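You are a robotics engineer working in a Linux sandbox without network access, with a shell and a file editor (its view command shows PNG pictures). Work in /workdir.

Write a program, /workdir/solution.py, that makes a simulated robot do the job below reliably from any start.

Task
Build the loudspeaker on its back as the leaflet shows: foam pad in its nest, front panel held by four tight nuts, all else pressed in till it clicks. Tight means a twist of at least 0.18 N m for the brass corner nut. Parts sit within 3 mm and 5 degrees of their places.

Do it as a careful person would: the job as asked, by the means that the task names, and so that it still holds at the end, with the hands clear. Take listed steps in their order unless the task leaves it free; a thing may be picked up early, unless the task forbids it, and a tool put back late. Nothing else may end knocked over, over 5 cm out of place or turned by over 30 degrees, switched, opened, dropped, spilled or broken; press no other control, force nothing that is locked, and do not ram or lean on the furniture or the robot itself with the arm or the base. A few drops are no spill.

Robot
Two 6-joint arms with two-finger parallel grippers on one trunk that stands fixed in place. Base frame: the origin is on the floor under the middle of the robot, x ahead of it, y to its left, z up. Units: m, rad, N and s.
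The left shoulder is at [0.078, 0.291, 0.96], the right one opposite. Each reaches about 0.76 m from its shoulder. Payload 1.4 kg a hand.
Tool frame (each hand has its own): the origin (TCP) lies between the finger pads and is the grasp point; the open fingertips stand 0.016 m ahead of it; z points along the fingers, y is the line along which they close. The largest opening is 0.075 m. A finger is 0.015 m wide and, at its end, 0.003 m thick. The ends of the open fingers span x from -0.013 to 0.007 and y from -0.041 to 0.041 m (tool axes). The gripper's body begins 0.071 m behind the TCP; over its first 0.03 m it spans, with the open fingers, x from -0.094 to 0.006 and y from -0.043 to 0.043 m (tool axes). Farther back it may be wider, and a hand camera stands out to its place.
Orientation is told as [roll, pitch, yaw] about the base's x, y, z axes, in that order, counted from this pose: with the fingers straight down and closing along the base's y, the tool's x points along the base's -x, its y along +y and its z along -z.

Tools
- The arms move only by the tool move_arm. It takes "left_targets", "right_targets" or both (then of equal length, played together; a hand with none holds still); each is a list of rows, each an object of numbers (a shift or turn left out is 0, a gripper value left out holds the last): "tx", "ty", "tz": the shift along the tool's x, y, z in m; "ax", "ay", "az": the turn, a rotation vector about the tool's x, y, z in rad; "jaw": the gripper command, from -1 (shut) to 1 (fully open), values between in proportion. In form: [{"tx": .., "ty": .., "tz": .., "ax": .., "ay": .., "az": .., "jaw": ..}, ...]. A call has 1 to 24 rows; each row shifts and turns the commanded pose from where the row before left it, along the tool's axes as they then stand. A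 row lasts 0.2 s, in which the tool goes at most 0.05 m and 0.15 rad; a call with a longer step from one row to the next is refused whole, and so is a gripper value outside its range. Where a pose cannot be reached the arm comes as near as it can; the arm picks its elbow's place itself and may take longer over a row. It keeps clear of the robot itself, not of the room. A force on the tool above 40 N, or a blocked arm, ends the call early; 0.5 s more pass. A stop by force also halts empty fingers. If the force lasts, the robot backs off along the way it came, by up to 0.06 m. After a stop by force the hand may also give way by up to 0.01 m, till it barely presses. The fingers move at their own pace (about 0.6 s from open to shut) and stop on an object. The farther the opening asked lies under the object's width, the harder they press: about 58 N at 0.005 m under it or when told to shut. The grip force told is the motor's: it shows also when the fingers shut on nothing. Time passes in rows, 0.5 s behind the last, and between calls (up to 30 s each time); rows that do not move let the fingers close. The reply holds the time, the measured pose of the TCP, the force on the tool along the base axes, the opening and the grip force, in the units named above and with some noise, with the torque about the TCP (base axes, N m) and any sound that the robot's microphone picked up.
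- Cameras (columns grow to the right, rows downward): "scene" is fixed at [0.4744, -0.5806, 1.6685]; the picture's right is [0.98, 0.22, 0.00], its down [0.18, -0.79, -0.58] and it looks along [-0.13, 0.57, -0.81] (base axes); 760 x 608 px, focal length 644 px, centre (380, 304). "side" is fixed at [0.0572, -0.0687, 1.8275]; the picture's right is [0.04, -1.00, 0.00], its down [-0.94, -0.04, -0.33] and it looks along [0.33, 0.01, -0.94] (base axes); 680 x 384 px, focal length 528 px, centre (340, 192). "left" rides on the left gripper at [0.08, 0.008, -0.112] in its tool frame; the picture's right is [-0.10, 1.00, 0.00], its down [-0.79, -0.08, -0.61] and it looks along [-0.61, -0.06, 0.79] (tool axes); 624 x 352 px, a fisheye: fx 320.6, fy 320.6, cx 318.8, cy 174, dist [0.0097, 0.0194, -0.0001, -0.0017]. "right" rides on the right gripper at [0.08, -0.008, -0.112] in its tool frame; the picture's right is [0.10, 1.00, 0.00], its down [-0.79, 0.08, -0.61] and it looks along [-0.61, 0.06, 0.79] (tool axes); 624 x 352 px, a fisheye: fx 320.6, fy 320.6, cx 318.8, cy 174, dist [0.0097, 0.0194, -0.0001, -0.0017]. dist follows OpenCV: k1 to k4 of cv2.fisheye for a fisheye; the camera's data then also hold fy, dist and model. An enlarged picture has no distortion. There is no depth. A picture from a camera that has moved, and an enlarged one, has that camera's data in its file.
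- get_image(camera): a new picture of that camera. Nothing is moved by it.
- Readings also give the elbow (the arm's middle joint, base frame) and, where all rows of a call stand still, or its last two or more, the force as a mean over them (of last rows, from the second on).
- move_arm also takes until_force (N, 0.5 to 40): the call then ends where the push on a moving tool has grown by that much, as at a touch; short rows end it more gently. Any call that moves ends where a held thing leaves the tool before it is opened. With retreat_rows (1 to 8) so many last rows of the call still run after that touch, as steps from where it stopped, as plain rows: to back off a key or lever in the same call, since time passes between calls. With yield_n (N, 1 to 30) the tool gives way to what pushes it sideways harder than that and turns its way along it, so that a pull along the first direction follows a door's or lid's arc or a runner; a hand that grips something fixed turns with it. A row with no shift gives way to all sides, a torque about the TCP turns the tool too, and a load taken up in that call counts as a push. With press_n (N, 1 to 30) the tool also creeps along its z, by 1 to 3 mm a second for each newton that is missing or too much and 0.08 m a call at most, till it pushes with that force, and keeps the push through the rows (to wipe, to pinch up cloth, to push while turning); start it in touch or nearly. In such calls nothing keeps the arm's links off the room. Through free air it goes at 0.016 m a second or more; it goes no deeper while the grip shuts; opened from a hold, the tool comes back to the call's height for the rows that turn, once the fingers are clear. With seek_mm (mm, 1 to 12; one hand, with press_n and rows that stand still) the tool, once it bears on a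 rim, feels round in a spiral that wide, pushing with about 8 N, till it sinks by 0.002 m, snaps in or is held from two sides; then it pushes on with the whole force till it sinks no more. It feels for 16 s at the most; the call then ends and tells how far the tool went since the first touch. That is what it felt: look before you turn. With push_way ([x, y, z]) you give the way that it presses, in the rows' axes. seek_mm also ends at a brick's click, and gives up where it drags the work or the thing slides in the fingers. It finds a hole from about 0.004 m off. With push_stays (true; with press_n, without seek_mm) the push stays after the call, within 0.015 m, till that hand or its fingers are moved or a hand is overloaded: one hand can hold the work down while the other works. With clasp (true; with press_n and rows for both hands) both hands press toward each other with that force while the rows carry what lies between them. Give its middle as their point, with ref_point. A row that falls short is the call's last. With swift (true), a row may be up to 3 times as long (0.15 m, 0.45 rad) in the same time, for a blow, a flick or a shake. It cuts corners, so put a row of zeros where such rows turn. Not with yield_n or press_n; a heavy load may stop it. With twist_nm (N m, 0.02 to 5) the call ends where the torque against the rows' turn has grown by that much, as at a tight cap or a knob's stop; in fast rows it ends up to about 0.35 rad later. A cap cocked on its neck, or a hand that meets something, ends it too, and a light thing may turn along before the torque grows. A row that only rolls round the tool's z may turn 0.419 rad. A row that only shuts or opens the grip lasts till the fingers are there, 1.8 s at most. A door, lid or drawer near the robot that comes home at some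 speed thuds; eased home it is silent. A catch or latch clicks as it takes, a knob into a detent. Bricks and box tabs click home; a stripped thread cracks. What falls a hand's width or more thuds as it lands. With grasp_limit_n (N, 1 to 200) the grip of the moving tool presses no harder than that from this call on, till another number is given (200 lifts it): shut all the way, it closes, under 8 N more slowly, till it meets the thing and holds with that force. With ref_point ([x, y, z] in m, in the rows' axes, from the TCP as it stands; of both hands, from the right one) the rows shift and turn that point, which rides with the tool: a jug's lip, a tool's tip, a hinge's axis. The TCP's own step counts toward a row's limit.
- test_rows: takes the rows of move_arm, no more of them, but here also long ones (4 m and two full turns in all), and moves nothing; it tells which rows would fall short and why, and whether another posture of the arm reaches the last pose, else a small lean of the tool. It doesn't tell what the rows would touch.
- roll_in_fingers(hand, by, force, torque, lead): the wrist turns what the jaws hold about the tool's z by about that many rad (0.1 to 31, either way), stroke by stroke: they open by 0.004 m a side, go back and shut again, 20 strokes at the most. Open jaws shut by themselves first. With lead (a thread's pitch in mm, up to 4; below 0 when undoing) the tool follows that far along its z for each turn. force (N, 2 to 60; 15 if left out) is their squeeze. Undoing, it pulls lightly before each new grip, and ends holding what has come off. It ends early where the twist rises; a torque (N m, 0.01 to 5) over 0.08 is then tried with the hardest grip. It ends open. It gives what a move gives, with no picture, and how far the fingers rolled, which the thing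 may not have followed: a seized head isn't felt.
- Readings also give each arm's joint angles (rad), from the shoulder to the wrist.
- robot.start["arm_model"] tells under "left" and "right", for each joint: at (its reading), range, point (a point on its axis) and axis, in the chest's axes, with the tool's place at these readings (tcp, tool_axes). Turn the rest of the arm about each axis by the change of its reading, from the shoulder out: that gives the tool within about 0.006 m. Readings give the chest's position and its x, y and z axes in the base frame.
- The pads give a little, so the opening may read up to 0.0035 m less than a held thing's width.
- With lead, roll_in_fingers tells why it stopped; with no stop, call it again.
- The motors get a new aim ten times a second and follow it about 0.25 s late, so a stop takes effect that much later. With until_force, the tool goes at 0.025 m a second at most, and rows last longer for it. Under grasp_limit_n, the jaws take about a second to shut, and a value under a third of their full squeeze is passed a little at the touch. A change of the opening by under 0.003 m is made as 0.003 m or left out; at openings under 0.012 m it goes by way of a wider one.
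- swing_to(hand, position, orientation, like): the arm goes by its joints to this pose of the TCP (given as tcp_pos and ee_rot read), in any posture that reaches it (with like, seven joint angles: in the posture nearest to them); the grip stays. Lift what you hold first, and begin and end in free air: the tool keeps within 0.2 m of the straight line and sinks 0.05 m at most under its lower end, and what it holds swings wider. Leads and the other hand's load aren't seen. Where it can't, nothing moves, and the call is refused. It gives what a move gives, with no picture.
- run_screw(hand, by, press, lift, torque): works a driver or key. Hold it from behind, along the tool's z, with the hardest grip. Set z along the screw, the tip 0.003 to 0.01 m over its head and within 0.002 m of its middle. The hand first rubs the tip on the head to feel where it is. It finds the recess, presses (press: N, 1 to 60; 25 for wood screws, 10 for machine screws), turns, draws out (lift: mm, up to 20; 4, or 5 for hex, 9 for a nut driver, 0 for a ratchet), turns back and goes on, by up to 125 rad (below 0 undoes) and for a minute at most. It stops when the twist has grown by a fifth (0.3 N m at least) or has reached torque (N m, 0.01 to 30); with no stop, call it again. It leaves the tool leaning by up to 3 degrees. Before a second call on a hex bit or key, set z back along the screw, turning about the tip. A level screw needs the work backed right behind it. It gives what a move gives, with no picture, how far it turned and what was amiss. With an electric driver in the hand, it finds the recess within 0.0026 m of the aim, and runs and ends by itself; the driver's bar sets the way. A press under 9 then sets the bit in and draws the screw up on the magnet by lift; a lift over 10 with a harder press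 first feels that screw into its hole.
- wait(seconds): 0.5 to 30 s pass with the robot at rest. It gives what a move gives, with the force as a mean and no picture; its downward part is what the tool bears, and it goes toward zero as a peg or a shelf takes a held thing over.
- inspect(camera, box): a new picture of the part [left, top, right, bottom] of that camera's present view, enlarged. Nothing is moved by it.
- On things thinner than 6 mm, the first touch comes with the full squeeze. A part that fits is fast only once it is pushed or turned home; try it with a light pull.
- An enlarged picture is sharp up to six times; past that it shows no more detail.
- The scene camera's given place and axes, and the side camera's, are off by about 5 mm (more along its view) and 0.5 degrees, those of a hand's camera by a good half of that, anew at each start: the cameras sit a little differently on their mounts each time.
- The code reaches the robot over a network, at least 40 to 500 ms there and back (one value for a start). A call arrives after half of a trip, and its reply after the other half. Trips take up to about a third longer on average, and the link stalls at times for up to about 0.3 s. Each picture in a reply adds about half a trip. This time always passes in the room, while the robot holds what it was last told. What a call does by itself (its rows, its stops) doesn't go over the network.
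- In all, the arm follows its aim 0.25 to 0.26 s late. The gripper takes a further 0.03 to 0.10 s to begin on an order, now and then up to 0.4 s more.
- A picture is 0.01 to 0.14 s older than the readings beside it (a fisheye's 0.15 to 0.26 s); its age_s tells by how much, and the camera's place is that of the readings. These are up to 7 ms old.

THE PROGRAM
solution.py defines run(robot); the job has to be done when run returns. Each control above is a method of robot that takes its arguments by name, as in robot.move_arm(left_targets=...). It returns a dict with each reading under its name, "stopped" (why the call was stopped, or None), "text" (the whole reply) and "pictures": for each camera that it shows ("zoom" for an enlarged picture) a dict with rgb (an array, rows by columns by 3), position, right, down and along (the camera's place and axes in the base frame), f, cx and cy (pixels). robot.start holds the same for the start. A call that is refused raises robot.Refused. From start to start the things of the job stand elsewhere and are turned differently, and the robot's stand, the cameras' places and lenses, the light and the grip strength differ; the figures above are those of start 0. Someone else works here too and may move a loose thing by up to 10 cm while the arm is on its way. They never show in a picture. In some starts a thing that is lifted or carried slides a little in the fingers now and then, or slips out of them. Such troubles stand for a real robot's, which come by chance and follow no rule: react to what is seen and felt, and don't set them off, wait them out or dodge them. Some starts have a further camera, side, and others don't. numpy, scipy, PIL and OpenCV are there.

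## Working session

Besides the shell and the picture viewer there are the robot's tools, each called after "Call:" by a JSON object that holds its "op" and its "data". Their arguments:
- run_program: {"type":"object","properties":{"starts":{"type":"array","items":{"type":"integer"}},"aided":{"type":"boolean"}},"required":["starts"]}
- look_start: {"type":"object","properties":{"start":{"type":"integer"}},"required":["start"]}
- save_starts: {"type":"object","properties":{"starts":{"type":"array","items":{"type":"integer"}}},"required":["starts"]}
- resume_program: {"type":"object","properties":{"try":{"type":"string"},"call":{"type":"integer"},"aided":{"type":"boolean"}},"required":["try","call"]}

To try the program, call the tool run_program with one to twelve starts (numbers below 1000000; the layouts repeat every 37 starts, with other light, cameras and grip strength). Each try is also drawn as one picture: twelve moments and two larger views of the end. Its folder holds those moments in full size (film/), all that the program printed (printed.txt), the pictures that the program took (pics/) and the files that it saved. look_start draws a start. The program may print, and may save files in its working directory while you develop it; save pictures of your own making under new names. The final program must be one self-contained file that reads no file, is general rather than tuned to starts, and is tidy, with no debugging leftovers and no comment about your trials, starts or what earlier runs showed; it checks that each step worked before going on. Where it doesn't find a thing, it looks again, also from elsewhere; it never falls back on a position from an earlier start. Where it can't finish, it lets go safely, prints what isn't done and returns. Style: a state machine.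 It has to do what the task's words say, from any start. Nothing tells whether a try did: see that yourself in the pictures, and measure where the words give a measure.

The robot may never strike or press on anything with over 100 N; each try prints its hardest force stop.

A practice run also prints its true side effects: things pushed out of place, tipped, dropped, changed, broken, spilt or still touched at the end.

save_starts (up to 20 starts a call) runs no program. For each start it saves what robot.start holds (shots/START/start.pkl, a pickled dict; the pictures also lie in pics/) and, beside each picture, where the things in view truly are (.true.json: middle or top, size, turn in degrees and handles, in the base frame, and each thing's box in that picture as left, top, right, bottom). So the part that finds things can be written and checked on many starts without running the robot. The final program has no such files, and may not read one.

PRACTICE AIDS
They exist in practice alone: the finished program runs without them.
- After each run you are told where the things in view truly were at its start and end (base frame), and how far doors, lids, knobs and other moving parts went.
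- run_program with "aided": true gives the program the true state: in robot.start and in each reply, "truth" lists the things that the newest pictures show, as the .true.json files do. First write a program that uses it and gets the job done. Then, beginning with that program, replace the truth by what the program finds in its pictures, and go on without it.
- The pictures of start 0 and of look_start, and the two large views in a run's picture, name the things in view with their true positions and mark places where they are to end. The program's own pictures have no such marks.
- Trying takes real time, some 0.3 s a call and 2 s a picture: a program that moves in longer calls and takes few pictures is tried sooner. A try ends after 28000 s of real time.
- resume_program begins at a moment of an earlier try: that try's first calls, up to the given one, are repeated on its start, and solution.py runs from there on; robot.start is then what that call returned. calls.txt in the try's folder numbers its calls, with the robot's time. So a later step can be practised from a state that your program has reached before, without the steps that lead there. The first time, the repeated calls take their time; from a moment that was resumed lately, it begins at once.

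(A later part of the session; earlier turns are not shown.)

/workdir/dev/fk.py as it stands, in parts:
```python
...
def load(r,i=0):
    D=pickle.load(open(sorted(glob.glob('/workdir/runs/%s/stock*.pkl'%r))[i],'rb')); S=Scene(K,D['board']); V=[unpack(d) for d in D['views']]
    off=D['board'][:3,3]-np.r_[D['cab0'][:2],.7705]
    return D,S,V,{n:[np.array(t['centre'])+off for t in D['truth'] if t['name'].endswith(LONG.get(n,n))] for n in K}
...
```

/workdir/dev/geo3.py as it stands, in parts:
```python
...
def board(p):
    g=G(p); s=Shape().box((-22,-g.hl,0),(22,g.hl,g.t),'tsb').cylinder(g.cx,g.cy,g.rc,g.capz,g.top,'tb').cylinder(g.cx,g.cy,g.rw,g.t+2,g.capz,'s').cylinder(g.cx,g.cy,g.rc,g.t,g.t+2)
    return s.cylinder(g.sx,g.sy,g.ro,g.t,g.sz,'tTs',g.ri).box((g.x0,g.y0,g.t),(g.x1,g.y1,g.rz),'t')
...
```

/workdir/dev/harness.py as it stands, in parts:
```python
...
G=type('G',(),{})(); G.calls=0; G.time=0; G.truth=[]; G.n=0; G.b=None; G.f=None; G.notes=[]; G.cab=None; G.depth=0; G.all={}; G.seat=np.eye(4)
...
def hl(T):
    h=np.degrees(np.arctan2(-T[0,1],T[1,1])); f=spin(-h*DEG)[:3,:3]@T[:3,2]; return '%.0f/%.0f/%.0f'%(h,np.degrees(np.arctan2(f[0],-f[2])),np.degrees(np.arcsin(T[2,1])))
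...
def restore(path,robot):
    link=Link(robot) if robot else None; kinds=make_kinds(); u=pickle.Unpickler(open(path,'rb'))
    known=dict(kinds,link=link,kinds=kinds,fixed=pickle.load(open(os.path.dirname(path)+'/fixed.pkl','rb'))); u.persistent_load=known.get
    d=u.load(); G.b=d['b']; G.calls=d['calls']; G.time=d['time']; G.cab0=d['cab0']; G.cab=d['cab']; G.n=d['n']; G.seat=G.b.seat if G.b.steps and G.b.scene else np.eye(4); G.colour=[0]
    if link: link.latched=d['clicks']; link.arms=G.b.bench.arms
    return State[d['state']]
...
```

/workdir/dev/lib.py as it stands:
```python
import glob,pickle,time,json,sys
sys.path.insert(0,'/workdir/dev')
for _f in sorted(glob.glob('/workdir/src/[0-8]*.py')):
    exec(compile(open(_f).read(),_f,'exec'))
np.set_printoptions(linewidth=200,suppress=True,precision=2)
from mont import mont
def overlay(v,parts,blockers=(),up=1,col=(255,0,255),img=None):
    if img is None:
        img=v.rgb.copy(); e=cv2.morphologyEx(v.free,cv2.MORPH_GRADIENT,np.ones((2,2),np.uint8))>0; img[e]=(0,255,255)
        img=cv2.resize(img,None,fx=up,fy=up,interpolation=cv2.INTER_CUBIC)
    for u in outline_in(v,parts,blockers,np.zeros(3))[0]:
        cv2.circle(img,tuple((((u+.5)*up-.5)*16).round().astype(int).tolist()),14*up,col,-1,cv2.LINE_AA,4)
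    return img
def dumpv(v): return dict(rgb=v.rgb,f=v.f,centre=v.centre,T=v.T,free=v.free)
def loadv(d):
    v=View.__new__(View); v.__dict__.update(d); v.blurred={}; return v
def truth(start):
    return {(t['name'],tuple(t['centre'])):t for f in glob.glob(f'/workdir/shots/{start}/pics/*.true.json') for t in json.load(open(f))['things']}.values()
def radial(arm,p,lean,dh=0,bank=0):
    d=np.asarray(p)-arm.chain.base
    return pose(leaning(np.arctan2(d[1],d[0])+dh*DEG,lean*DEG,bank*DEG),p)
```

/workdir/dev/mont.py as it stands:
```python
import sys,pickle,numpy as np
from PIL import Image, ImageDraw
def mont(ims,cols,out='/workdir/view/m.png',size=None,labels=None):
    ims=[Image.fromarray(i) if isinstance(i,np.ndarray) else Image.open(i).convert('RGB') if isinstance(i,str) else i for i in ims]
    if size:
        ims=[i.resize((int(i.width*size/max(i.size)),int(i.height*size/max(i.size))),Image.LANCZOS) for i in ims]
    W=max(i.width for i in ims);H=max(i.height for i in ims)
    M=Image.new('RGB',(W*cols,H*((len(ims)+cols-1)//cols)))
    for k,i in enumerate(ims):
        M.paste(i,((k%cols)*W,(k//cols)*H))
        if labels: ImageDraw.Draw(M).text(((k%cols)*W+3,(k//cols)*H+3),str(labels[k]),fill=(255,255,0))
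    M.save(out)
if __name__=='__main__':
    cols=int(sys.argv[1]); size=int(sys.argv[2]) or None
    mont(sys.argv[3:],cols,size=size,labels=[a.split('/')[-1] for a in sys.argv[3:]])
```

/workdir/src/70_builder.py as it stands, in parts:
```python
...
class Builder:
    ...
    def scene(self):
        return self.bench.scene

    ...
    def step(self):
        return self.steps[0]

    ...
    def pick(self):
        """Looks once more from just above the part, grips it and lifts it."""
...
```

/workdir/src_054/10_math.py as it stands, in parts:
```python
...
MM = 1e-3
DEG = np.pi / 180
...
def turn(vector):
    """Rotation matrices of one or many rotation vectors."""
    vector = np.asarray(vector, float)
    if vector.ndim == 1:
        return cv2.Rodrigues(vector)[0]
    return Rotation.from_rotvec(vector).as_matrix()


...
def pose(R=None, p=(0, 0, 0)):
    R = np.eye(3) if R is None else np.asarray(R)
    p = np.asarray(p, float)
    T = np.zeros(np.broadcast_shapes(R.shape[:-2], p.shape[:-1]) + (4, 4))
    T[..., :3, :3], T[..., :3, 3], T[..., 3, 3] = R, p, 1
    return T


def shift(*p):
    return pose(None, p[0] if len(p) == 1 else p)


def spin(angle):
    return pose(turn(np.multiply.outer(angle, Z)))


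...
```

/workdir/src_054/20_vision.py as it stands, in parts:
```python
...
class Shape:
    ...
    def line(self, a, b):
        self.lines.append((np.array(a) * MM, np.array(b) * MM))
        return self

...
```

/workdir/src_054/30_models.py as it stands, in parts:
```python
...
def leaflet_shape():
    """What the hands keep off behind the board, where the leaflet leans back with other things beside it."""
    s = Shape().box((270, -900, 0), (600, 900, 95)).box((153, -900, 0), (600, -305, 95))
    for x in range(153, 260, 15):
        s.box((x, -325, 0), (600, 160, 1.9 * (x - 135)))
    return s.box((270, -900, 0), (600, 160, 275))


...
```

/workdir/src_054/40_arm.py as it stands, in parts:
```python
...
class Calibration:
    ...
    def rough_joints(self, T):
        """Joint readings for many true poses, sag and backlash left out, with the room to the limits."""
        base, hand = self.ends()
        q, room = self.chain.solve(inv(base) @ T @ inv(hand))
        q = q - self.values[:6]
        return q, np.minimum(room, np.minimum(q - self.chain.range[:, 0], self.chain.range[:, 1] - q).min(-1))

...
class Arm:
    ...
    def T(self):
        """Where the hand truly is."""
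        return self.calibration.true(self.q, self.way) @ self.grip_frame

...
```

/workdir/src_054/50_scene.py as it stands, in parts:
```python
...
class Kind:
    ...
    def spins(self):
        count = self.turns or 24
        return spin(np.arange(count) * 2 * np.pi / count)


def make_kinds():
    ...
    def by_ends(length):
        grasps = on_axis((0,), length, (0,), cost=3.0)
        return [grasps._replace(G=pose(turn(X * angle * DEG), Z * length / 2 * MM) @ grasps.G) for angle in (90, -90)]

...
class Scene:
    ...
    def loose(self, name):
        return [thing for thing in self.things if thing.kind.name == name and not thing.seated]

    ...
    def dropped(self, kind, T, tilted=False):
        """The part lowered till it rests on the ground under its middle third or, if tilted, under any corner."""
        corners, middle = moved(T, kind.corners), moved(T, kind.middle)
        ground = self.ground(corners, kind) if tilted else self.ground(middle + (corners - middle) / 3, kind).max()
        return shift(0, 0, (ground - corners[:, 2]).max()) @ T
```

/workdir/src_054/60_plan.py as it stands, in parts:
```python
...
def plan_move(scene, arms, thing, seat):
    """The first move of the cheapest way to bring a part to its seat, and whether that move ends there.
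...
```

```bash
cd /workdir/dev && export OMP_NUM_THREADS=1 && cat > t30.py <<'E'
from harness import *
import sys,glob
for d in sorted(glob.glob('/workdir/runs/05[1-4]_start*')):
    cks=sorted(glob.glob(d+'/ck*.pkl'))
    if not cks: continue
    try:
        restore(cks[0],None); print(d.split('/')[-1],len(cks),G.b.scene.board[:3,3].round(3))
    except Exception as e: print(d,e)
E
python3 t30.py; cat harness.py | head -60; sed -n 1,140p ../src/40_arm.py
```

```text
/workdir/runs/051_start126 'NoneType' object has no attribute 'board'
/workdir/runs/051_start155 'NoneType' object has no attribute 'board'
/workdir/runs/051_start156 'NoneType' object has no attribute 'board'
/workdir/runs/051_start157 'NoneType' object has no attribute 'board'
/workdir/runs/051_start158 'NoneType' object has no attribute 'board'
/workdir/runs/051_start159 'NoneType' object has no attribute 'board'
/workdir/runs/051_start160 'NoneType' object has no attribute 'board'
/workdir/runs/051_start161 'NoneType' object has no attribute 'board'
/workdir/runs/051_start162 'NoneType' object has no attribute 'board'
/workdir/runs/051_start163 'NoneType' object has no attribute 'board'
/workdir/runs/051_start164 'NoneType' object has no attribute 'board'
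/workdir/runs/051_start165 'NoneType' object has no attribute 'board'
052_start160 2 [0.53 0.05 0.77]
053_start160 2 [0.53 0.05 0.77]
/workdir/runs/054_start166 'NoneType' object has no attribute 'board'
/workdir/runs/054_start167 'NoneType' object has no attribute 'board'
/workdir/runs/054_start168 'NoneType' object has no attribute 'board'
/workdir/runs/054_start169 'NoneType' object has no attribute 'board'
/workdir/runs/054_start170 'NoneType' object has no attribute 'board'
/workdir/runs/054_start171 'NoneType' object has no attribute 'board'
/workdir/runs/054_start172 'NoneType' object has no attribute 'board'
/workdir/runs/054_start173 'NoneType' object has no attribute 'board'
/workdir/runs/054_start174 'NoneType' object has no attribute 'board'
/workdir/runs/054_start185 'NoneType' object has no attribute 'board'
/workdir/runs/054_start187 'NoneType' object has no attribute 'board'
/workdir/runs/054_start189 'NoneType' object has no attribute 'board'
"""dev wrapper: logs, overlays, checkpoints."""
import lib, traceback, os, io, resource
from lib import *
G=type('G',(),{})(); G.calls=0; G.time=0; G.truth=[]; G.n=0; G.b=None; G.f=None; G.notes=[]; G.cab=None; G.depth=0; G.all={}; G.seat=np.eye(4)
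def log(*a):
    if G.f is None: G.f=open('log.txt','a')
    print(*a,file=G.f,flush=True)
def mm(v): return '['+' '.join('%.1f'%(x*1000) for x in v)+']'
def hl(T):
    h=np.degrees(np.arctan2(-T[0,1],T[1,1])); f=spin(-h*DEG)[:3,:3]@T[:3,2]; return '%.0f/%.0f/%.0f'%(h,np.degrees(np.arctan2(f[0],-f[2])),np.degrees(np.arcsin(T[2,1])))
def wrapm(cls,name):
    def deco(fn):
        old=getattr(cls,name); setattr(cls,name,lambda *a,**k: fn(old,*a,**k))
    return deco
def save(view,parts,tag,blockers=()):
    G.n+=1; cv2.imwrite('my%03d_%s.jpg'%(G.n,tag),overlay(view,parts,blockers)[...,::-1],[cv2.IMWRITE_JPEG_QUALITY,80])
    pickle.dump(dict(png=cv2.imencode('.jpg',view.rgb,[cv2.IMWRITE_JPEG_QUALITY,97])[1],free=cv2.imencode('.png',view.free)[1],f=view.f,centre=view.centre,T=view.T,things=[(t.kind.name,t.T,t.seated) for t in G.b.scene.things],board=G.b.scene.board,index=G.b.scene.things.index(G.b.thing) if G.b.thing in G.b.scene.things else -1,truth=G.truth),open('v%03d.pkl'%G.n,'wb'))
    return '#%d'%G.n
LONG={'foam':'pad','crossover':'crossover board'}
def true_of(thing):
    """truth of the thing, relative to the estimate (both relative to the cabinet)"""
    S=G.b.scene; c=[t for t in G.truth if t['name'].endswith(LONG.get(thing.kind.name,thing.kind.name))]
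    if not c or G.cab is None: return ''
    off=S.board[:3,3]-np.r_[G.cab0[:2],.7705]
    t=min(c,key=lambda t:np.linalg.norm(t['centre']+off-thing.middle))
    return 'err %s y%.0f t%s'%(mm(t['centre']+off-thing.middle),t['yaw'],t['tilt'])+(' at %s'%mm(np.array(t['centre'])-np.r_[G.cab['centre'][:2],.7705]) if G.state in('CHECK','STANCE','TIGHTEN','PRESS') else '')
@wrapm(Link,'__call__')
def _(old,self,control,**k):
    r=old(self,control,**k); G.calls+=1; G.time=r.get('time',G.time)
    if r.get('pictures') and 'truth' in r:
        G.all.update({(t['name'],tuple(np.round(np.array(t['centre'])*100))):t for t in r['truth']})
        G.truth=r['truth']; G.cab=([t for t in G.truth if 'cabinet' in t['name']] or [G.cab])[0]
    extra=[l for l in r['text'].split('\n') if not l.startswith(('left','right','chest','time'))] if control in('move_arm','swing_to','wait') else []
    extra=[l for l in extra if not l.startswith('stops so far')]
    if extra: log('      !',G.calls,' | '.join(extra)[:260])
    return r
@wrapm(Arm,'look')
def _(old,self,*a,**k):
    G.view=old(self,*a,**k); return G.view
@wrapm(Arm,'learn_from')
def _(old,self,view,marks):
    T=view.T; ok=old(self,view,marks); log('   cal',self.side,ok,mm(gap(T,view.T))); return ok
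@wrapm(Arm,'find_fingers')
def _(old,self,views):
    ok=old(self,views); log('   fingers',self.side,ok,mm(gap(np.eye(4),self.grip_frame))); return ok
@wrapm(Arm,'trim')
def _(old,self,point,goal,*a,**k):
    c=G.calls; e=moved(self.T,point)-goal; old(self,point,goal,*a,**k); log('   trim',hl(self.T),mm(e),'->',mm(moved(self.T,point)-goal),G.calls-c,'calls')
def rel(arm,point): return mm(moved(arm.T,point)-G.seat[:3,3])
@wrapm(Arm,'lower')
def _(old,self,point,depth): old(self,point,depth); log('   lower',rel(self,point))
@wrapm(Arm,'rub')
def _(old,self,point,move,angle,force,drag):
    p=moved(self.T,point); old(self,point,move,angle,force,drag); log('   rub',mm(p+move-G.seat[:3,3]),'d%.1f'%drag,'->',rel(self,point),'Fz',self.force[2])
@wrapm(Arm,'push')
def _(old,self,point,force): old(self,point,force); log('   push',force,rel(self,point),self.force)
@wrapm(Arm,'set_opening')
def _(old,self,o,**k): old(self,o,**k); log('   jaw %.0f -> %.1f'%(o*1000,self.opening*1000))
@wrapm(Arm,'play')
def _(old,self,*a,**k):


# ---------------------------------------------------------------- one arm

JOINTS = [0, 1, 3, 4, 5, 6]
SQUARE = np.array([0, 0, np.pi / 2, 0, np.pi / 2, 0])
STIFFNESS = np.array([80.0, 80, 80, 10, 10, 10])
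LINK_MASS = np.array([1.3, 0.9, 0.45, 0.4, 0.7])
MAX_OPENING = 0.075
# Calibration: joint zeros, sag, backlash, shift and tilt of the base, shift and tilt of the hand.
CAL_SPREAD = np.r_[[.02, .02, .02, .04, .05, .06], [1e-6, 1e-3, 3e-3, 6e-3, 8e-3, 1e-6], [1e-6] * 3, .012, 1e-6, 1e-6,
                   [7e-4] * 6, [.012] * 3, [.015] * 2, [.004] * 3, [.004] * 2]
CAL_USUAL = np.r_[[0] * 6, [0, 1e-3, 2e-3, 5e-3, 5e-3, 0], [0] * 3, .008, 0, 0,
                  [-2.2e-3, -1.3e-3, -2e-4, -4e-4, -1.5e-3, -1.2e-3], [0] * 10]


class Chain:
    """The kinematics of an arm as its readings tell them."""

    def __init__(self, start, side):
        model = start["arm_model"][side]
        chest = np.array(start["chest position"])
        self.range = np.array(model["range"])[JOINTS]
        self.zero = np.array(model["at"])[JOINTS]
        self.points = np.array(model["point"])[JOINTS] + chest
        self.axes = unit(np.array(model["axis"])[JOINTS])
        u, _, vt = np.linalg.svd(np.array(model["tool_axes"]).T)
        self.tool = pose(u @ vt, np.array(model["tcp"]) + chest)
        self.tool, self.points, self.axes = self.links(SQUARE)
        self.zero = SQUARE
        self.sense = np.sign((self.axes * [Z, Y, Y, Y, Z, X]).sum(1))
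        self.base, self.shoulder, elbow, pitch = self.points[:4]
        wrist = np.r_[self.points[4, :2], self.points[5, 2]]
        self.wrist_in_tool = moved(inv(self.tool), wrist)
        self.lengths = [np.linalg.norm(d) for d in (elbow - self.shoulder, pitch - elbow, wrist - pitch)]
        self.crook = np.arctan2(*(pitch - elbow)[[0, 2]])

    def links(self, q):
        """The tool's pose, and a point on each joint's axis with that axis."""
        R, p, points, axes = np.eye(3), np.zeros(3), np.empty((6, 3)), np.empty((6, 3))
        for i in range(6):
            points[i], axes[i] = R @ self.points[i] + p, R @ self.axes[i]
            R = R @ turn(self.axes[i] * (q[i] - self.zero[i]))
            p = points[i] - R @ self.points[i]
        return pose(R, p) @ self.tool, points, axes

    def jacobian(self, q):
        T, points, axes = self.links(q)
        return T, np.vstack([np.cross(axes, T[:3, 3] - points).T, axes.T])

    def solve(self, T):
        """Joint angles for many poses at once, and how far they stay inside the arm's limits (rad)."""
        upper, fore, neck = self.lengths
        w = T[..., :3, :3] @ self.wrist_in_tool + T[..., :3, 3] - self.base
        a1 = np.arctan2(w[..., 1], w[..., 0])
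        M = turn(np.multiply.outer(-a1, Z)) @ T[..., :3, :3] @ self.tool[:3, :3].T
        pitch = np.arctan2(-M[..., 2, 0], M[..., 0, 0])
        r = np.hypot(w[..., 0], w[..., 1]) - (self.shoulder - self.base)[0] - neck * np.cos(pitch)
        h = w[..., 2] - (self.shoulder - self.base)[2] + neck * np.sin(pitch)
        c = (r * r + h * h - upper ** 2 - fore ** 2) / (2 * upper * fore)
        bend = np.arccos(np.clip(c, -1, 1))
        a2 = np.arctan2(r, h) - np.arctan2(fore * np.sin(bend), upper + fore * np.cos(bend))
        a3 = bend - self.crook
        q = SQUARE + self.sense * np.stack([a1, a2, a3, wrap(pitch - a2 - a3), np.arcsin(np.clip(M[..., 1, 0], -1, 1)),
                                            np.arctan2(-M[..., 1, 2], M[..., 1, 1])], -1)
        room = np.minimum(q - self.range[:, 0], self.range[:, 1] - q)
        room[..., 2] = np.minimum(room[..., 2], (bend - 0.3) / 4 - np.maximum(c - 1, 0))
        room[..., 4] -= 0.25
        return q, room.min(-1)

    def exact(self, T):
        q = self.solve(T)[0]
        C, J = self.jacobian(q)
        return q + np.linalg.solve(J.T @ J + 1e-6 * np.eye(6), J.T @ gap(C, T))

    def weight(self, q, load):
        """The torque that the arm's own weight and a load (N) put on each joint."""
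        T, p, axes = self.links(q)
        middles = np.array([(p[1] + p[2]) / 2, (p[2] + p[3]) / 2, p[4], p[5], moved(T, [-0.044, 0, -0.09]), T[:3, 3]])
        weights = np.r_[9.81 * LINK_MASS, load]
        levers = np.array([weights[max(i - 1, 0):] @ (middles[max(i - 1, 0):] - p[i]) for i in range(6)])
        return levers[:, 0] * axes[:, 1] - levers[:, 1] * axes[:, 0]


class Calibration:
    """Where the hand truly is at given joint readings, learnt from what its camera sees."""

    def __init__(self, chain):
        self.chain, self.values, self.seen = chain, CAL_USUAL.copy(), []
        self.cov, self.load = np.diag(CAL_SPREAD ** 2), 0.0

    def terms(self, q, slack):
        torque = self.chain.weight(q, self.load)
        return np.hstack([np.eye(6), np.diag(torque), np.diag(np.tanh(torque / 0.03)), np.diag(slack)])

    @property
    def base_shift(self):
        return self.values[24:27]

    def ends(self):
        v = self.values
        R = turn(np.r_[v[27:29], 0])
        base = pose(R, self.base_shift + self.chain.shoulder - R @ self.chain.shoulder)
        return base, pose(turn(np.r_[v[32:34], 0]), v[29:32])

    def true(self, q, slack):
        base, hand = self.ends()
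        return base @ self.chain.links(q + self.terms(q, slack) @ self.values[:24])[0] @ hand

    def rough_joints(self, T):
        """Joint readings for many true poses, sag and backlash left out, with the room to the limits."""
        base, hand = self.ends()
        q, room = self.chain.solve(inv(base) @ T @ inv(hand))
        q = q - self.values[:6]
        return q, np.minimum(room, np.minimum(q - self.chain.range[:, 0], self.chain.range[:, 1] - q).min(-1))

    def joints(self, T, slack):
        base, hand = self.ends()
        true = q = self.chain.exact(inv(base) @ T @ inv(hand))
        for _ in range(2):
            q = true - self.terms(q, slack) @ self.values[:24]
        return q

    def slopes(self, q, slack):
        T, J = self.chain.jacobian(q + self.values[:6])
        lever = T[:3, 3] - self.chain.shoulder
        return np.c_[J @ self.terms(q, slack), np.eye(6)[:, :3], np.r_[np.cross(X, lever), X], np.r_[np.cross(Y, lever), Y],
                     np.r_[T[:3, :3], np.zeros((3, 3))], np.r_[np.zeros((3, 2)), T[:3, :2]]]

    def doubt(self, q, slack):
        """Covariance of the hand's true pose."""
        A = self.slopes(q, slack)
        return A @ self.cov @ A.T + np.diag([5e-4] * 3 + [2e-3] * 3) ** 2

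    def learn(self, q, slack, T, cov):
        self.seen.append((q, slack, T, np.linalg.inv(cov + np.diag([3e-4] * 3 + [1.2e-3] * 3) ** 2)))
        for rounds in range(4):
            H = np.diag(CAL_SPREAD ** -2.0)
            g = H @ (CAL_USUAL - self.values)
            for q, slack, T, W in self.seen:
```

```bash
cd /workdir && ls runs/056_start34/pics | grep png | sort -n | sed -n 38,75p | tr '\n' ' '; python3 dev/mont.py 6 250 $(ls runs/056_start34/pics/*zoom.png | sort -t/ -k4 -n | sed -n 40,63p)
```

```text
111_zoom.png 113_zoom.png 114_zoom.png 145_zoom.png 150_zoom.png 154_zoom.png 159_zoom.png 164_zoom.png 170_zoom.png 182_zoom.png 186_zoom.png 190_zoom.png 196_zoom.png 197_zoom.png 199_zoom.png 200_zoom.png 202_zoom.png 216_zoom.png 220_zoom.png 231_zoom.png 233_zoom.png 258_zoom.png 264_zoom.png 268_zoom.png 272_zoom.png 278_zoom.png 283_zoom.png 284_zoom.png 286_zoom.png 287_zoom.png 308_zoom.png 312_zoom.png 314_zoom.png 316_zoom.png 320_zoom.png 325_zoom.png 329_zoom.png 331_zoom.png 
```

View /workdir/view/m.png

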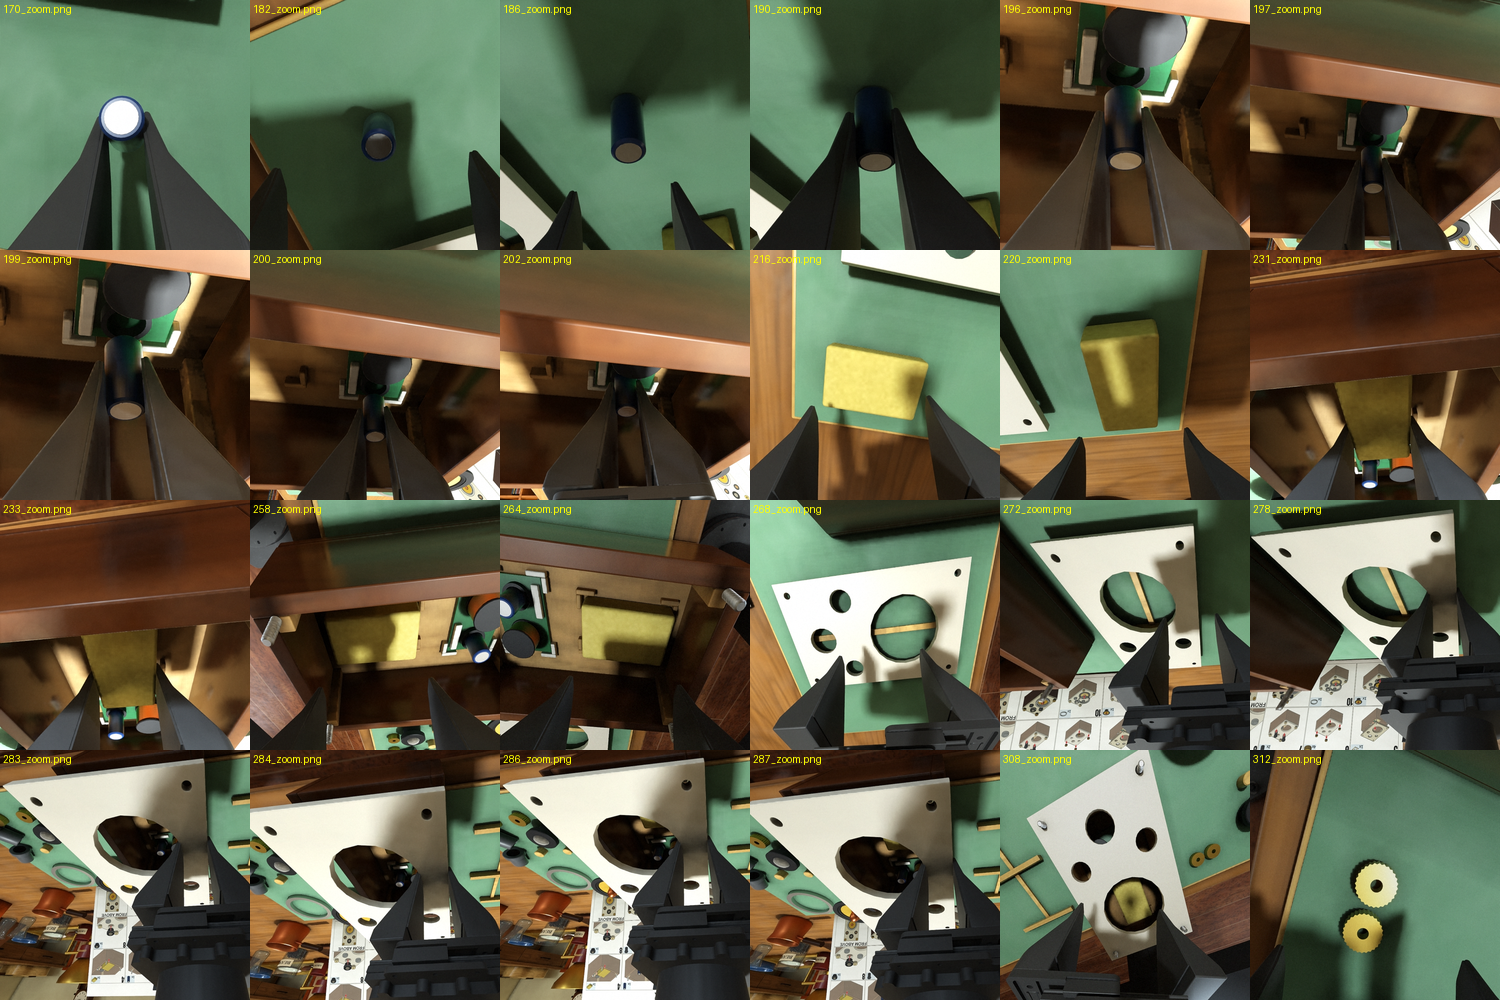

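```bash
cd /workdir/dev && export OMP_NUM_THREADS=1 && sed -i 's/cks\[0\]/cks[min(2,len(cks)-1)]/' t30.py && python3 t30.py; grep -n "def restore" -A22 harness.py; ls ../runs/054_start166/ck*
```

```text
051_start126 29 [ 0.38 -0.01  0.77]
051_start155 138 [ 0.42 -0.1   0.77]
051_start156 122 [0.42 0.09 0.77]
051_start157 123 [0.48 0.05 0.77]
051_start158 142 [ 0.47 -0.05  0.77]
051_start159 144 [0.54 0.04 0.77]
051_start160 114 [0.53 0.05 0.77]
051_start161 136 [ 0.43 -0.02  0.78]
051_start162 131 [0.39 0.04 0.78]
051_start163 133 [ 0.37 -0.    0.77]
051_start164 120 [0.42 0.06 0.77]
051_start165 127 [ 0.48 -0.01  0.78]
052_start160 2 [0.53 0.05 0.77]
053_start160 2 [0.53 0.05 0.77]
054_start166 131 [ 0.43 -0.01  0.77]
054_start167 121 [ 0.38 -0.1   0.78]
054_start168 132 [ 0.44 -0.01  0.77]
054_start169 122 [ 0.38 -0.06  0.77]
054_start170 119 [0.38 0.05 0.76]
054_start171 114 [ 0.43 -0.06  0.77]
054_start172 127 [0.37 0.01 0.77]
054_start173 151 [0.54 0.05 0.78]
054_start174 131 [ 0.47 -0.05  0.76]
054_start185 132 [0.46 0.04 0.78]
054_start187 117 [0.48 0.04 0.78]
054_start189 128 [0.33 0.04 0.77]
146:def restore(path,robot):
147-    link=Link(robot) if robot else None; kinds=make_kinds(); u=pickle.Unpickler(open(path,'rb'))
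148-    known=dict(kinds,link=link,kinds=kinds,fixed=pickle.load(open(os.path.dirname(path)+'/fixed.pkl','rb'))); u.persistent_load=known.get
149-    d=u.load(); G.b=d['b']; G.calls=d['calls']; G.time=d['time']; G.cab0=d['cab0']; G.cab=d['cab']; G.n=d['n']; G.seat=G.b.seat if G.b.steps and G.b.scene else np.eye(4); G.colour=[0]
150-    if link: link.latched=d['clicks']; link.arms=G.b.bench.arms
151-    return State[d['state']]
152-@wrapm(Builder,'enter')
153-def _(old,self,state):
154-    if G.stop(self,state): G.stop=lambda *a:False; state=State.FINISH
155-    G.state=state.name
156-    if state not in(State.CHOOSE,): log('%s %s c%d t%.0f u%.0f r%.0f'%(state.name,self.step.name if self.steps else '',G.calls,G.time,time.process_time(),time.time()-G.t0))
157-    checkpoint(state)
158-    if state is State.SEARCH: G.notes.append(self.step.name+':search')
159-    try: return old(self,state)
160-    except Exception as e:
161-        log('   TROUBLE',repr(e) if isinstance(e,Trouble) else ' / '.join('%s:%d'%(f.name,f.lineno) for f in traceback.extract_tb(e.__traceback__) if 'harness' not in f.filename)+' '+repr(e)); G.notes.append('%s:%s:%s'%(self.step.name if self.steps else '',state.name,type(e).__name__))
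162-        if not isinstance(e,Trouble) or len(G.notes)>G.limit: G.stop=lambda *a:True
163-        raise
164-lib.print=log
165-def main(robot,skip=(),stop=lambda b,s:False,resume=None,limit=6):
166-    G.stop=stop; G.limit=limit; G.t0=time.time()
167-    if robot.start['time']>0:
168-        path=min(((abs(float(l.split()[0])-robot.start['time']),-i,l.split()[1]) for f in glob.glob('/workdir/runs/%s*/index.txt'%resume) for i,l in enumerate(open(f))))[2]
../runs/054_start166/ck0000.pkl
../runs/054_start166/ck0054.pkl
../runs/054_start166/ck0057.pkl
../runs/054_start166/ck0066.pkl
../runs/054_start166/ck0106.pkl
../runs/054_start166/ck0118.pkl
../runs/054_start166/ck0129.pkl
../runs/054_start166/ck0138.pkl
../runs/054_start166/ck0142.pkl
../runs/054_start166/ck0152.pkl
../runs/054_start166/ck0188.pkl
../runs/054_start166/ck0192.pkl
../runs/054_start166/ck0211.pkl
../runs/054_start166/ck0216.pkl
../runs/054_start166/ck0224.pkl
../runs/054_start166/ck0251.pkl
../runs/054_start166/ck0259.pkl
../runs/054_start166/ck0263.pkl
../runs/054_start166/ck0271.pkl
../runs/054_start166/ck0293.pkl
../runs/054_start166/ck0297.pkl
../runs/054_start166/ck0300.pkl
../runs/054_start166/ck0307.pkl
../runs/054_start166/ck0321.pkl
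../runs/054_start166/ck0331.pkl
../runs/054_start166/ck0338.pkl
../runs/054_start166/ck0343.pkl
../runs/054_start166/ck0348.pkl
../runs/054_start166/ck0353.pkl
../runs/054_start166/ck0360.pkl
../runs/054_start166/ck0367.pkl
../runs/054_start166/ck0373.pkl
../runs/054_start166/ck0380.pkl
../runs/054_start166/ck0381.pkl
../runs/054_start166/ck0394.pkl
../runs/054_start166/ck0400.pkl
../runs/054_start166/ck0406.pkl
../runs/054_start166/ck0412.pkl
../runs/054_start166/ck0420.pkl
../runs/054_start166/ck0435.pkl
../runs/054_start166/ck0438.pkl
../runs/054_start166/ck0452.pkl
../runs/054_start166/ck0466.pkl
../runs/054_start166/ck0478.pkl
../runs/054_start166/ck0485.pkl
../runs/054_start166/ck0492.pkl
../runs/054_start166/ck0496.pkl
../runs/054_start166/ck0501.pkl
../runs/054_start166/ck0507.pkl
../runs/054_start166/ck0514.pkl
../runs/054_start166/ck0520.pkl
../runs/054_start166/ck0526.pkl
../runs/054_start166/ck0532.pkl
../runs/054_start166/ck0537.pkl
../runs/054_start166/ck0544.pkl
../runs/054_start166/ck0550.pkl
../runs/054_start166/ck0557.pkl
../runs/054_start166/ck0564.pkl
../runs/054_start166/ck0570.pkl
../runs/054_start166/ck0576.pkl
../runs/054_start166/ck0582.pkl
../runs/054_start166/ck0587.pkl
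../runs/054_start166/ck0596.pkl
../runs/054_start166/ck0613.pkl
../runs/054_start166/ck0619.pkl
../runs/054_start166/ck0626.pkl
../runs/054_start166/ck0640.pkl
../runs/054_start166/ck0655.pkl
../runs/054_start166/ck0662.pkl
../runs/054_start166/ck0667.pkl
../runs/054_start166/ck0672.pkl
../runs/054_start166/ck0677.pkl
../runs/054_start166/ck0682.pkl
../runs/054_start166/ck0689.pkl
../runs/054_start166/ck0696.pkl
../runs/054_start166/ck0703.pkl
../runs/054_start166/ck0710.pkl
../runs/054_start166/ck0717.pkl
../runs/054_start166/ck0724.pkl
../runs/054_start166/ck0734.pkl
../runs/054_start166/ck0745.pkl
../runs/054_start166/ck0751.pkl
../runs/054_start166/ck0761.pkl
../runs/054_start166/ck0776.pkl
../runs/054_start166/ck0789.pkl
../runs/054_start166/ck0795.pkl
../runs/054_start166/ck0801.pkl
../runs/054_start166/ck0807.pkl
../runs/054_start166/ck0814.pkl
../runs/054_start166/ck0821.pkl
../runs/054_start166/ck0827.pkl
../runs/054_start166/ck0834.pkl
../runs/054_start166/ck0841.pkl
../runs/054_start166/ck0847.pkl
../runs/054_start166/ck0854.pkl
../runs/054_start166/ck0861.pkl
../runs/054_start166/ck0868.pkl
../runs/054_start166/ck0875.pkl
../runs/054_start166/ck0882.pkl
../runs/054_start166/ck0889.pkl
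../runs/054_start166/ck0898.pkl
../runs/054_start166/ck0918.pkl
../runs/054_start166/ck0922.pkl
../runs/054_start166/ck0934.pkl
../runs/054_start166/ck0943.pkl
../runs/054_start166/ck0947.pkl
../runs/054_start166/ck0959.pkl
../runs/054_start166/ck0975.pkl
../runs/054_start166/ck0978.pkl
../runs/054_start166/ck0990.pkl
../runs/054_start166/ck0997.pkl
../runs/054_start166/ck1010.pkl
../runs/054_start166/ck1013.pkl
../runs/054_start166/ck1024.pkl
../runs/054_start166/ck1033.pkl
../runs/054_start166/ck1038.pkl
../runs/054_start166/ck1051.pkl
../runs/054_start166/ck1065.pkl
../runs/054_start166/ck1071.pkl
../runs/054_start166/ck1084.pkl
../runs/054_start166/ck1090.pkl
../runs/054_start166/ck1099.pkl
../runs/054_start166/ck1125.pkl
../runs/054_start166/ck1129.pkl
../runs/054_start166/ck1137.pkl
../runs/054_start166/ck1164.pkl
../runs/054_start166/ck1167.pkl
../runs/054_start166/ck1176.pkl
../runs/054_start166/ck1195.pkl
../runs/054_start166/ck1200.pkl
../runs/054_start166/ck1214.pkl
```

```bash
cd /workdir/dev && export OMP_NUM_THREADS=1 && cat > t31.py <<'E'
from harness import *
import sys,glob
cks=sorted(glob.glob('/workdir/runs/054_start187/ck*.pkl'))
for ck in cks[2:]:
    restore(ck,None)
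    if G.b.step.name=='capacitor': break
b=G.b; S=b.scene
d=np.array([.476,.094,S.board[2,3]])-S.board[:3,3]
S.board=shift(d)@S.board
for t in S.things: t.T=shift(d)@t.T
S.leaflet=(leaflet_shape(),S.board)
S.things=[t for t in S.things if t.kind.name!='foam']
t=S.loose('capacitor')[0]
for spec in sys.argv[1:]:
    x,y,yaw=map(float,spec.split(','))
    t.T=S.dropped(t.kind,shift(x,y,.8)@spin(yaw*DEG)@pose(turn(Y*90*DEG))@shift(-t.kind.middle)); out=[]
    arm=b.bench.arms[0]
    poses=(t.T@t.kind.spins()[None]@t.kind.grasps.G[:,None]).reshape(-1,4,4)
    poses=poses[np.abs(poses[:,2,1])<.4]
    room=np.minimum(*(arm.calibration.rough_joints(shift(0,0,up)@poses)[1] for up in (0,.042)))
    lean=np.degrees(np.arccos(-poses[:,2,2].clip(-1,1)))
    ok=room>.04
    out.append('min lean %.0f'%(lean[ok].min() if ok.any() else -1))
    for t.failures in (0,1,4):
        c=time.process_time()
        try: mv,f=plan_move(S,b.bench.arms,t,b.seat); out.append('%.1f %s>%s w%.0f %s %.0fs'%(mv.cost,hl(mv.pick.T),hl(mv.place.T),mv.width*1000,f,time.process_time()-c)); break
        except NoWay: out.append('NOWAY')
    print(spec,' | '.join(out),flush=True)
E
python3 t31.py .649,.438,90 .67,.44,92 .69,.44,92 .71,.45,95 .731,.456,97 .731,.456,20 .731,.456,200 .731,.456,60
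```

```text
.649,.438,90 min lean 18 | 6.4 -0/45/0>90/0/0 w32 False 9s
.67,.44,92 min lean 45 | 6.6 2/45/0>90/0/0 w32 False 10s
.69,.44,92 min lean 45 | 6.8 2/45/0>90/0/0 w32 False 10s
.71,.45,95 min lean 45 | 8.1 5/45/0>90/0/0 w32 False 10s
.731,.456,97 min lean 60 | NOWAY | NOWAY | NOWAY
.731,.456,20 min lean -1 | NOWAY | NOWAY | NOWAY
.731,.456,200 min lean 47 | NOWAY | NOWAY | 6.4 13/50/0>135/-40/0 w16 False 4s
.731,.456,60 min lean 75 | NOWAY | NOWAY | NOWAY
```

```bash
cd /workdir && cp -r src src_056 && sed -i 's/grasps = on_axis((0,), length, (0,), cost=3.0)/grasps = on_axis((0,), length, (-5, 0, 5), cost=3.0)/' src/30_models.py && cd dev && head -20 lib.py && export OMP_NUM_THREADS=1 && python3 t31.py .649,.438,90 .69,.44,92 .71,.45,95 .731,.456,97 .731,.456,277 .725,.456,97 .737,.456,97 .731,.456,20 .731,.456,200 .731,.456,60 .7,.45,60 .7,.45,140 .67,.45,60 .67,.45,140 .7,.45,20
```

```text
import glob,pickle,time,json,sys
sys.path.insert(0,'/workdir/dev')
for _f in sorted(glob.glob('/workdir/src/[0-8]*.py')):
    exec(compile(open(_f).read(),_f,'exec'))
np.set_printoptions(linewidth=200,suppress=True,precision=2)
from mont import mont
def overlay(v,parts,blockers=(),up=1,col=(255,0,255),img=None):
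    if img is None:
        img=v.rgb.copy(); e=cv2.morphologyEx(v.free,cv2.MORPH_GRADIENT,np.ones((2,2),np.uint8))>0; img[e]=(0,255,255)
        img=cv2.resize(img,None,fx=up,fy=up,interpolation=cv2.INTER_CUBIC)
    for u in outline_in(v,parts,blockers,np.zeros(3))[0]:
        cv2.circle(img,tuple((((u+.5)*up-.5)*16).round().astype(int).tolist()),14*up,col,-1,cv2.LINE_AA,4)
    return img
def dumpv(v): return dict(rgb=v.rgb,f=v.f,centre=v.centre,T=v.T,free=v.free)
def loadv(d):
    v=View.__new__(View); v.__dict__.update(d); v.blurred={}; return v
def truth(start):
    return {(t['name'],tuple(t['centre'])):t for f in glob.glob(f'/workdir/shots/{start}/pics/*.true.json') for t in json.load(open(f))['things']}.values()
def radial(arm,p,lean,dh=0,bank=0):
    d=np.asarray(p)-arm.chain.base
.649,.438,90 min lean 18 | 6.4 -0/45/0>90/0/0 w32 False 10s
.69,.44,92 min lean 45 | 6.8 2/45/0>90/0/0 w32 False 10s
.71,.45,95 min lean 45 | 8.1 5/45/0>90/0/0 w32 False 9s
.731,.456,97 min lean 60 | NOWAY | NOWAY | NOWAY
.731,.456,277 min lean 60 | NOWAY | NOWAY | NOWAY
.725,.456,97 min lean 60 | NOWAY | NOWAY | NOWAY
.737,.456,97 min lean 60 | NOWAY | NOWAY | NOWAY
.731,.456,20 min lean -1 | NOWAY | NOWAY | NOWAY
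.731,.456,200 min lean 47 | NOWAY | NOWAY | 6.4 13/50/0>135/-40/0 w16 False 4s
.731,.456,60 min lean 75 | NOWAY | NOWAY | NOWAY
.7,.45,60 min lean 42 | NOWAY | NOWAY | 13.7 60/41/-15>90/40/0 w16 False 9s
.7,.45,140 min lean 47 | NOWAY | NOWAY | 6.3 -26/55/0>135/-35/0 w16 False 4s
.67,.45,60 min lean 33 | 8.4 -30/45/0>90/0/0 w32 False 8s
.67,.45,140 min lean 33 | NOWAY | 6.0 -33/50/0>135/-40/0 w16 False 4s
.7,.45,20 min lean 40 | 14.5 20/45/0>90/45/0 w16 False 9s
```

```bash
cd /workdir && grep -n "def by_ends" -A3 src/*.py; sed -i 's/grasps = on_axis((0,), length, (0,), cost=3.0)/grasps = on_axis((0,), length, (-5, 0, 5), cost=3.0)/' src/50_scene.py && cd dev && export OMP_NUM_THREADS=1 && python3 t31.py .649,.438,90 .69,.44,92 .71,.45,95 .731,.456,97 .731,.456,277 .725,.456,97 .737,.456,97 .731,.456,20 .731,.456,200 .731,.456,60 .7,.45,60 .7,.45,140 .67,.45,60 .67,.45,140 .7,.45,20
```

```text
src/50_scene.py:63:    def by_ends(length):
src/50_scene.py-64-        grasps = on_axis((0,), length, (0,), cost=3.0)
src/50_scene.py-65-        return [grasps._replace(G=pose(turn(X * angle * DEG), Z * length / 2 * MM) @ grasps.G) for angle in (90, -90)]
src/50_scene.py-66-
.649,.438,90 min lean 18 | 6.2 -0/35/0>45/5/0 w32 False 10s
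.69,.44,92 min lean 40 | 6.8 2/45/0>90/0/0 w32 False 10s
.71,.45,95 min lean 45 | 8.1 5/45/0>90/0/0 w32 False 10s
.731,.456,97 min lean 50 | NOWAY | NOWAY | NOWAY
.731,.456,277 min lean 50 | NOWAY | NOWAY | NOWAY
.725,.456,97 min lean 50 | NOWAY | NOWAY | 8.9 -0/50/0>45/5/0 w32 False 9s
.737,.456,97 min lean 55 | NOWAY | NOWAY | NOWAY
.731,.456,20 min lean -1 | NOWAY | NOWAY | NOWAY
.731,.456,200 min lean 47 | NOWAY | NOWAY | 6.4 13/50/0>135/-40/0 w16 False 4s
.731,.456,60 min lean 70 | NOWAY | NOWAY | NOWAY
.7,.45,60 min lean 42 | NOWAY | 8.9 -23/50/0>45/5/0 w32 False 10s
.7,.45,140 min lean 47 | NOWAY | NOWAY | 6.3 -26/55/0>135/-35/0 w16 False 4s
.67,.45,60 min lean 33 | 7.4 -30/50/0>45/5/0 w32 False 9s
.67,.45,140 min lean 33 | NOWAY | 6.0 -33/50/0>135/-40/0 w16 False 4s
.7,.45,20 min lean 40 | 14.5 20/45/0>90/45/0 w16 False 10s
```

```bash
cd /workdir/dev && cat > t32.py <<'E'
from lib import *
d='/workdir/runs/056_start32/pics/'
out=[]
for name in ('006_scene','007_side'):
    j=json.load(open(d+name+'.json')); im=cv2.imread(d+name+'.png'); k=2.5
    im=cv2.resize(im,None,fx=k,fy=k,interpolation=cv2.INTER_CUBIC)
    print({a:b for a,b in j.items()})
    P=np.array(j['position']); R=np.array([j['right'],j['down'],j['along']])
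    def px(p):
        c=R@(np.array(p)*MM+[.476,.094,.7705]-P); return tuple(((c[:2]/c[2]*j['f']+[j['cx'],j['cy']])*k).astype(int).tolist())
    for x in (150,200,250,270,300,350):
        cv2.line(im,px((x,-700,-10)),px((x,700,-10)),(255,255,0),1); cv2.putText(im,str(x),px((x,620,-10)),0,.4,(0,255,255),1)
    for y in range(-600,700,100):
        cv2.line(im,px((150,y,-10)),px((350,y,-10)),(255,255,0),1); cv2.putText(im,str(y),px((150,y,-10)),0,.4,(0,255,255),1)
    out.append(im[:560,:1700])
cv2.imwrite('/workdir/view/m.png',np.vstack(out))
E
python3 t32.py
```

```text
{'position': [0.1648, -0.0318, 1.9326], 'right': [0.0994, -0.9951, 0.0], 'down': [-0.9691, -0.0968, -0.227], 'along': [0.2258, 0.0226, -0.9739], 'f': 660.1, 'cx': 380.0, 'cy': 304.0, 'age_s': 0.031}
{'position': [0.7453, -0.6233, 1.6316], 'right': [0.8891, 0.4576, 0.0], 'down': [0.3401, -0.6607, -0.6692], 'along': [-0.3063, 0.595, -0.7431], 'f': 451.3, 'cx': 340.0, 'cy': 192.0, 'age_s': 0.039}
```

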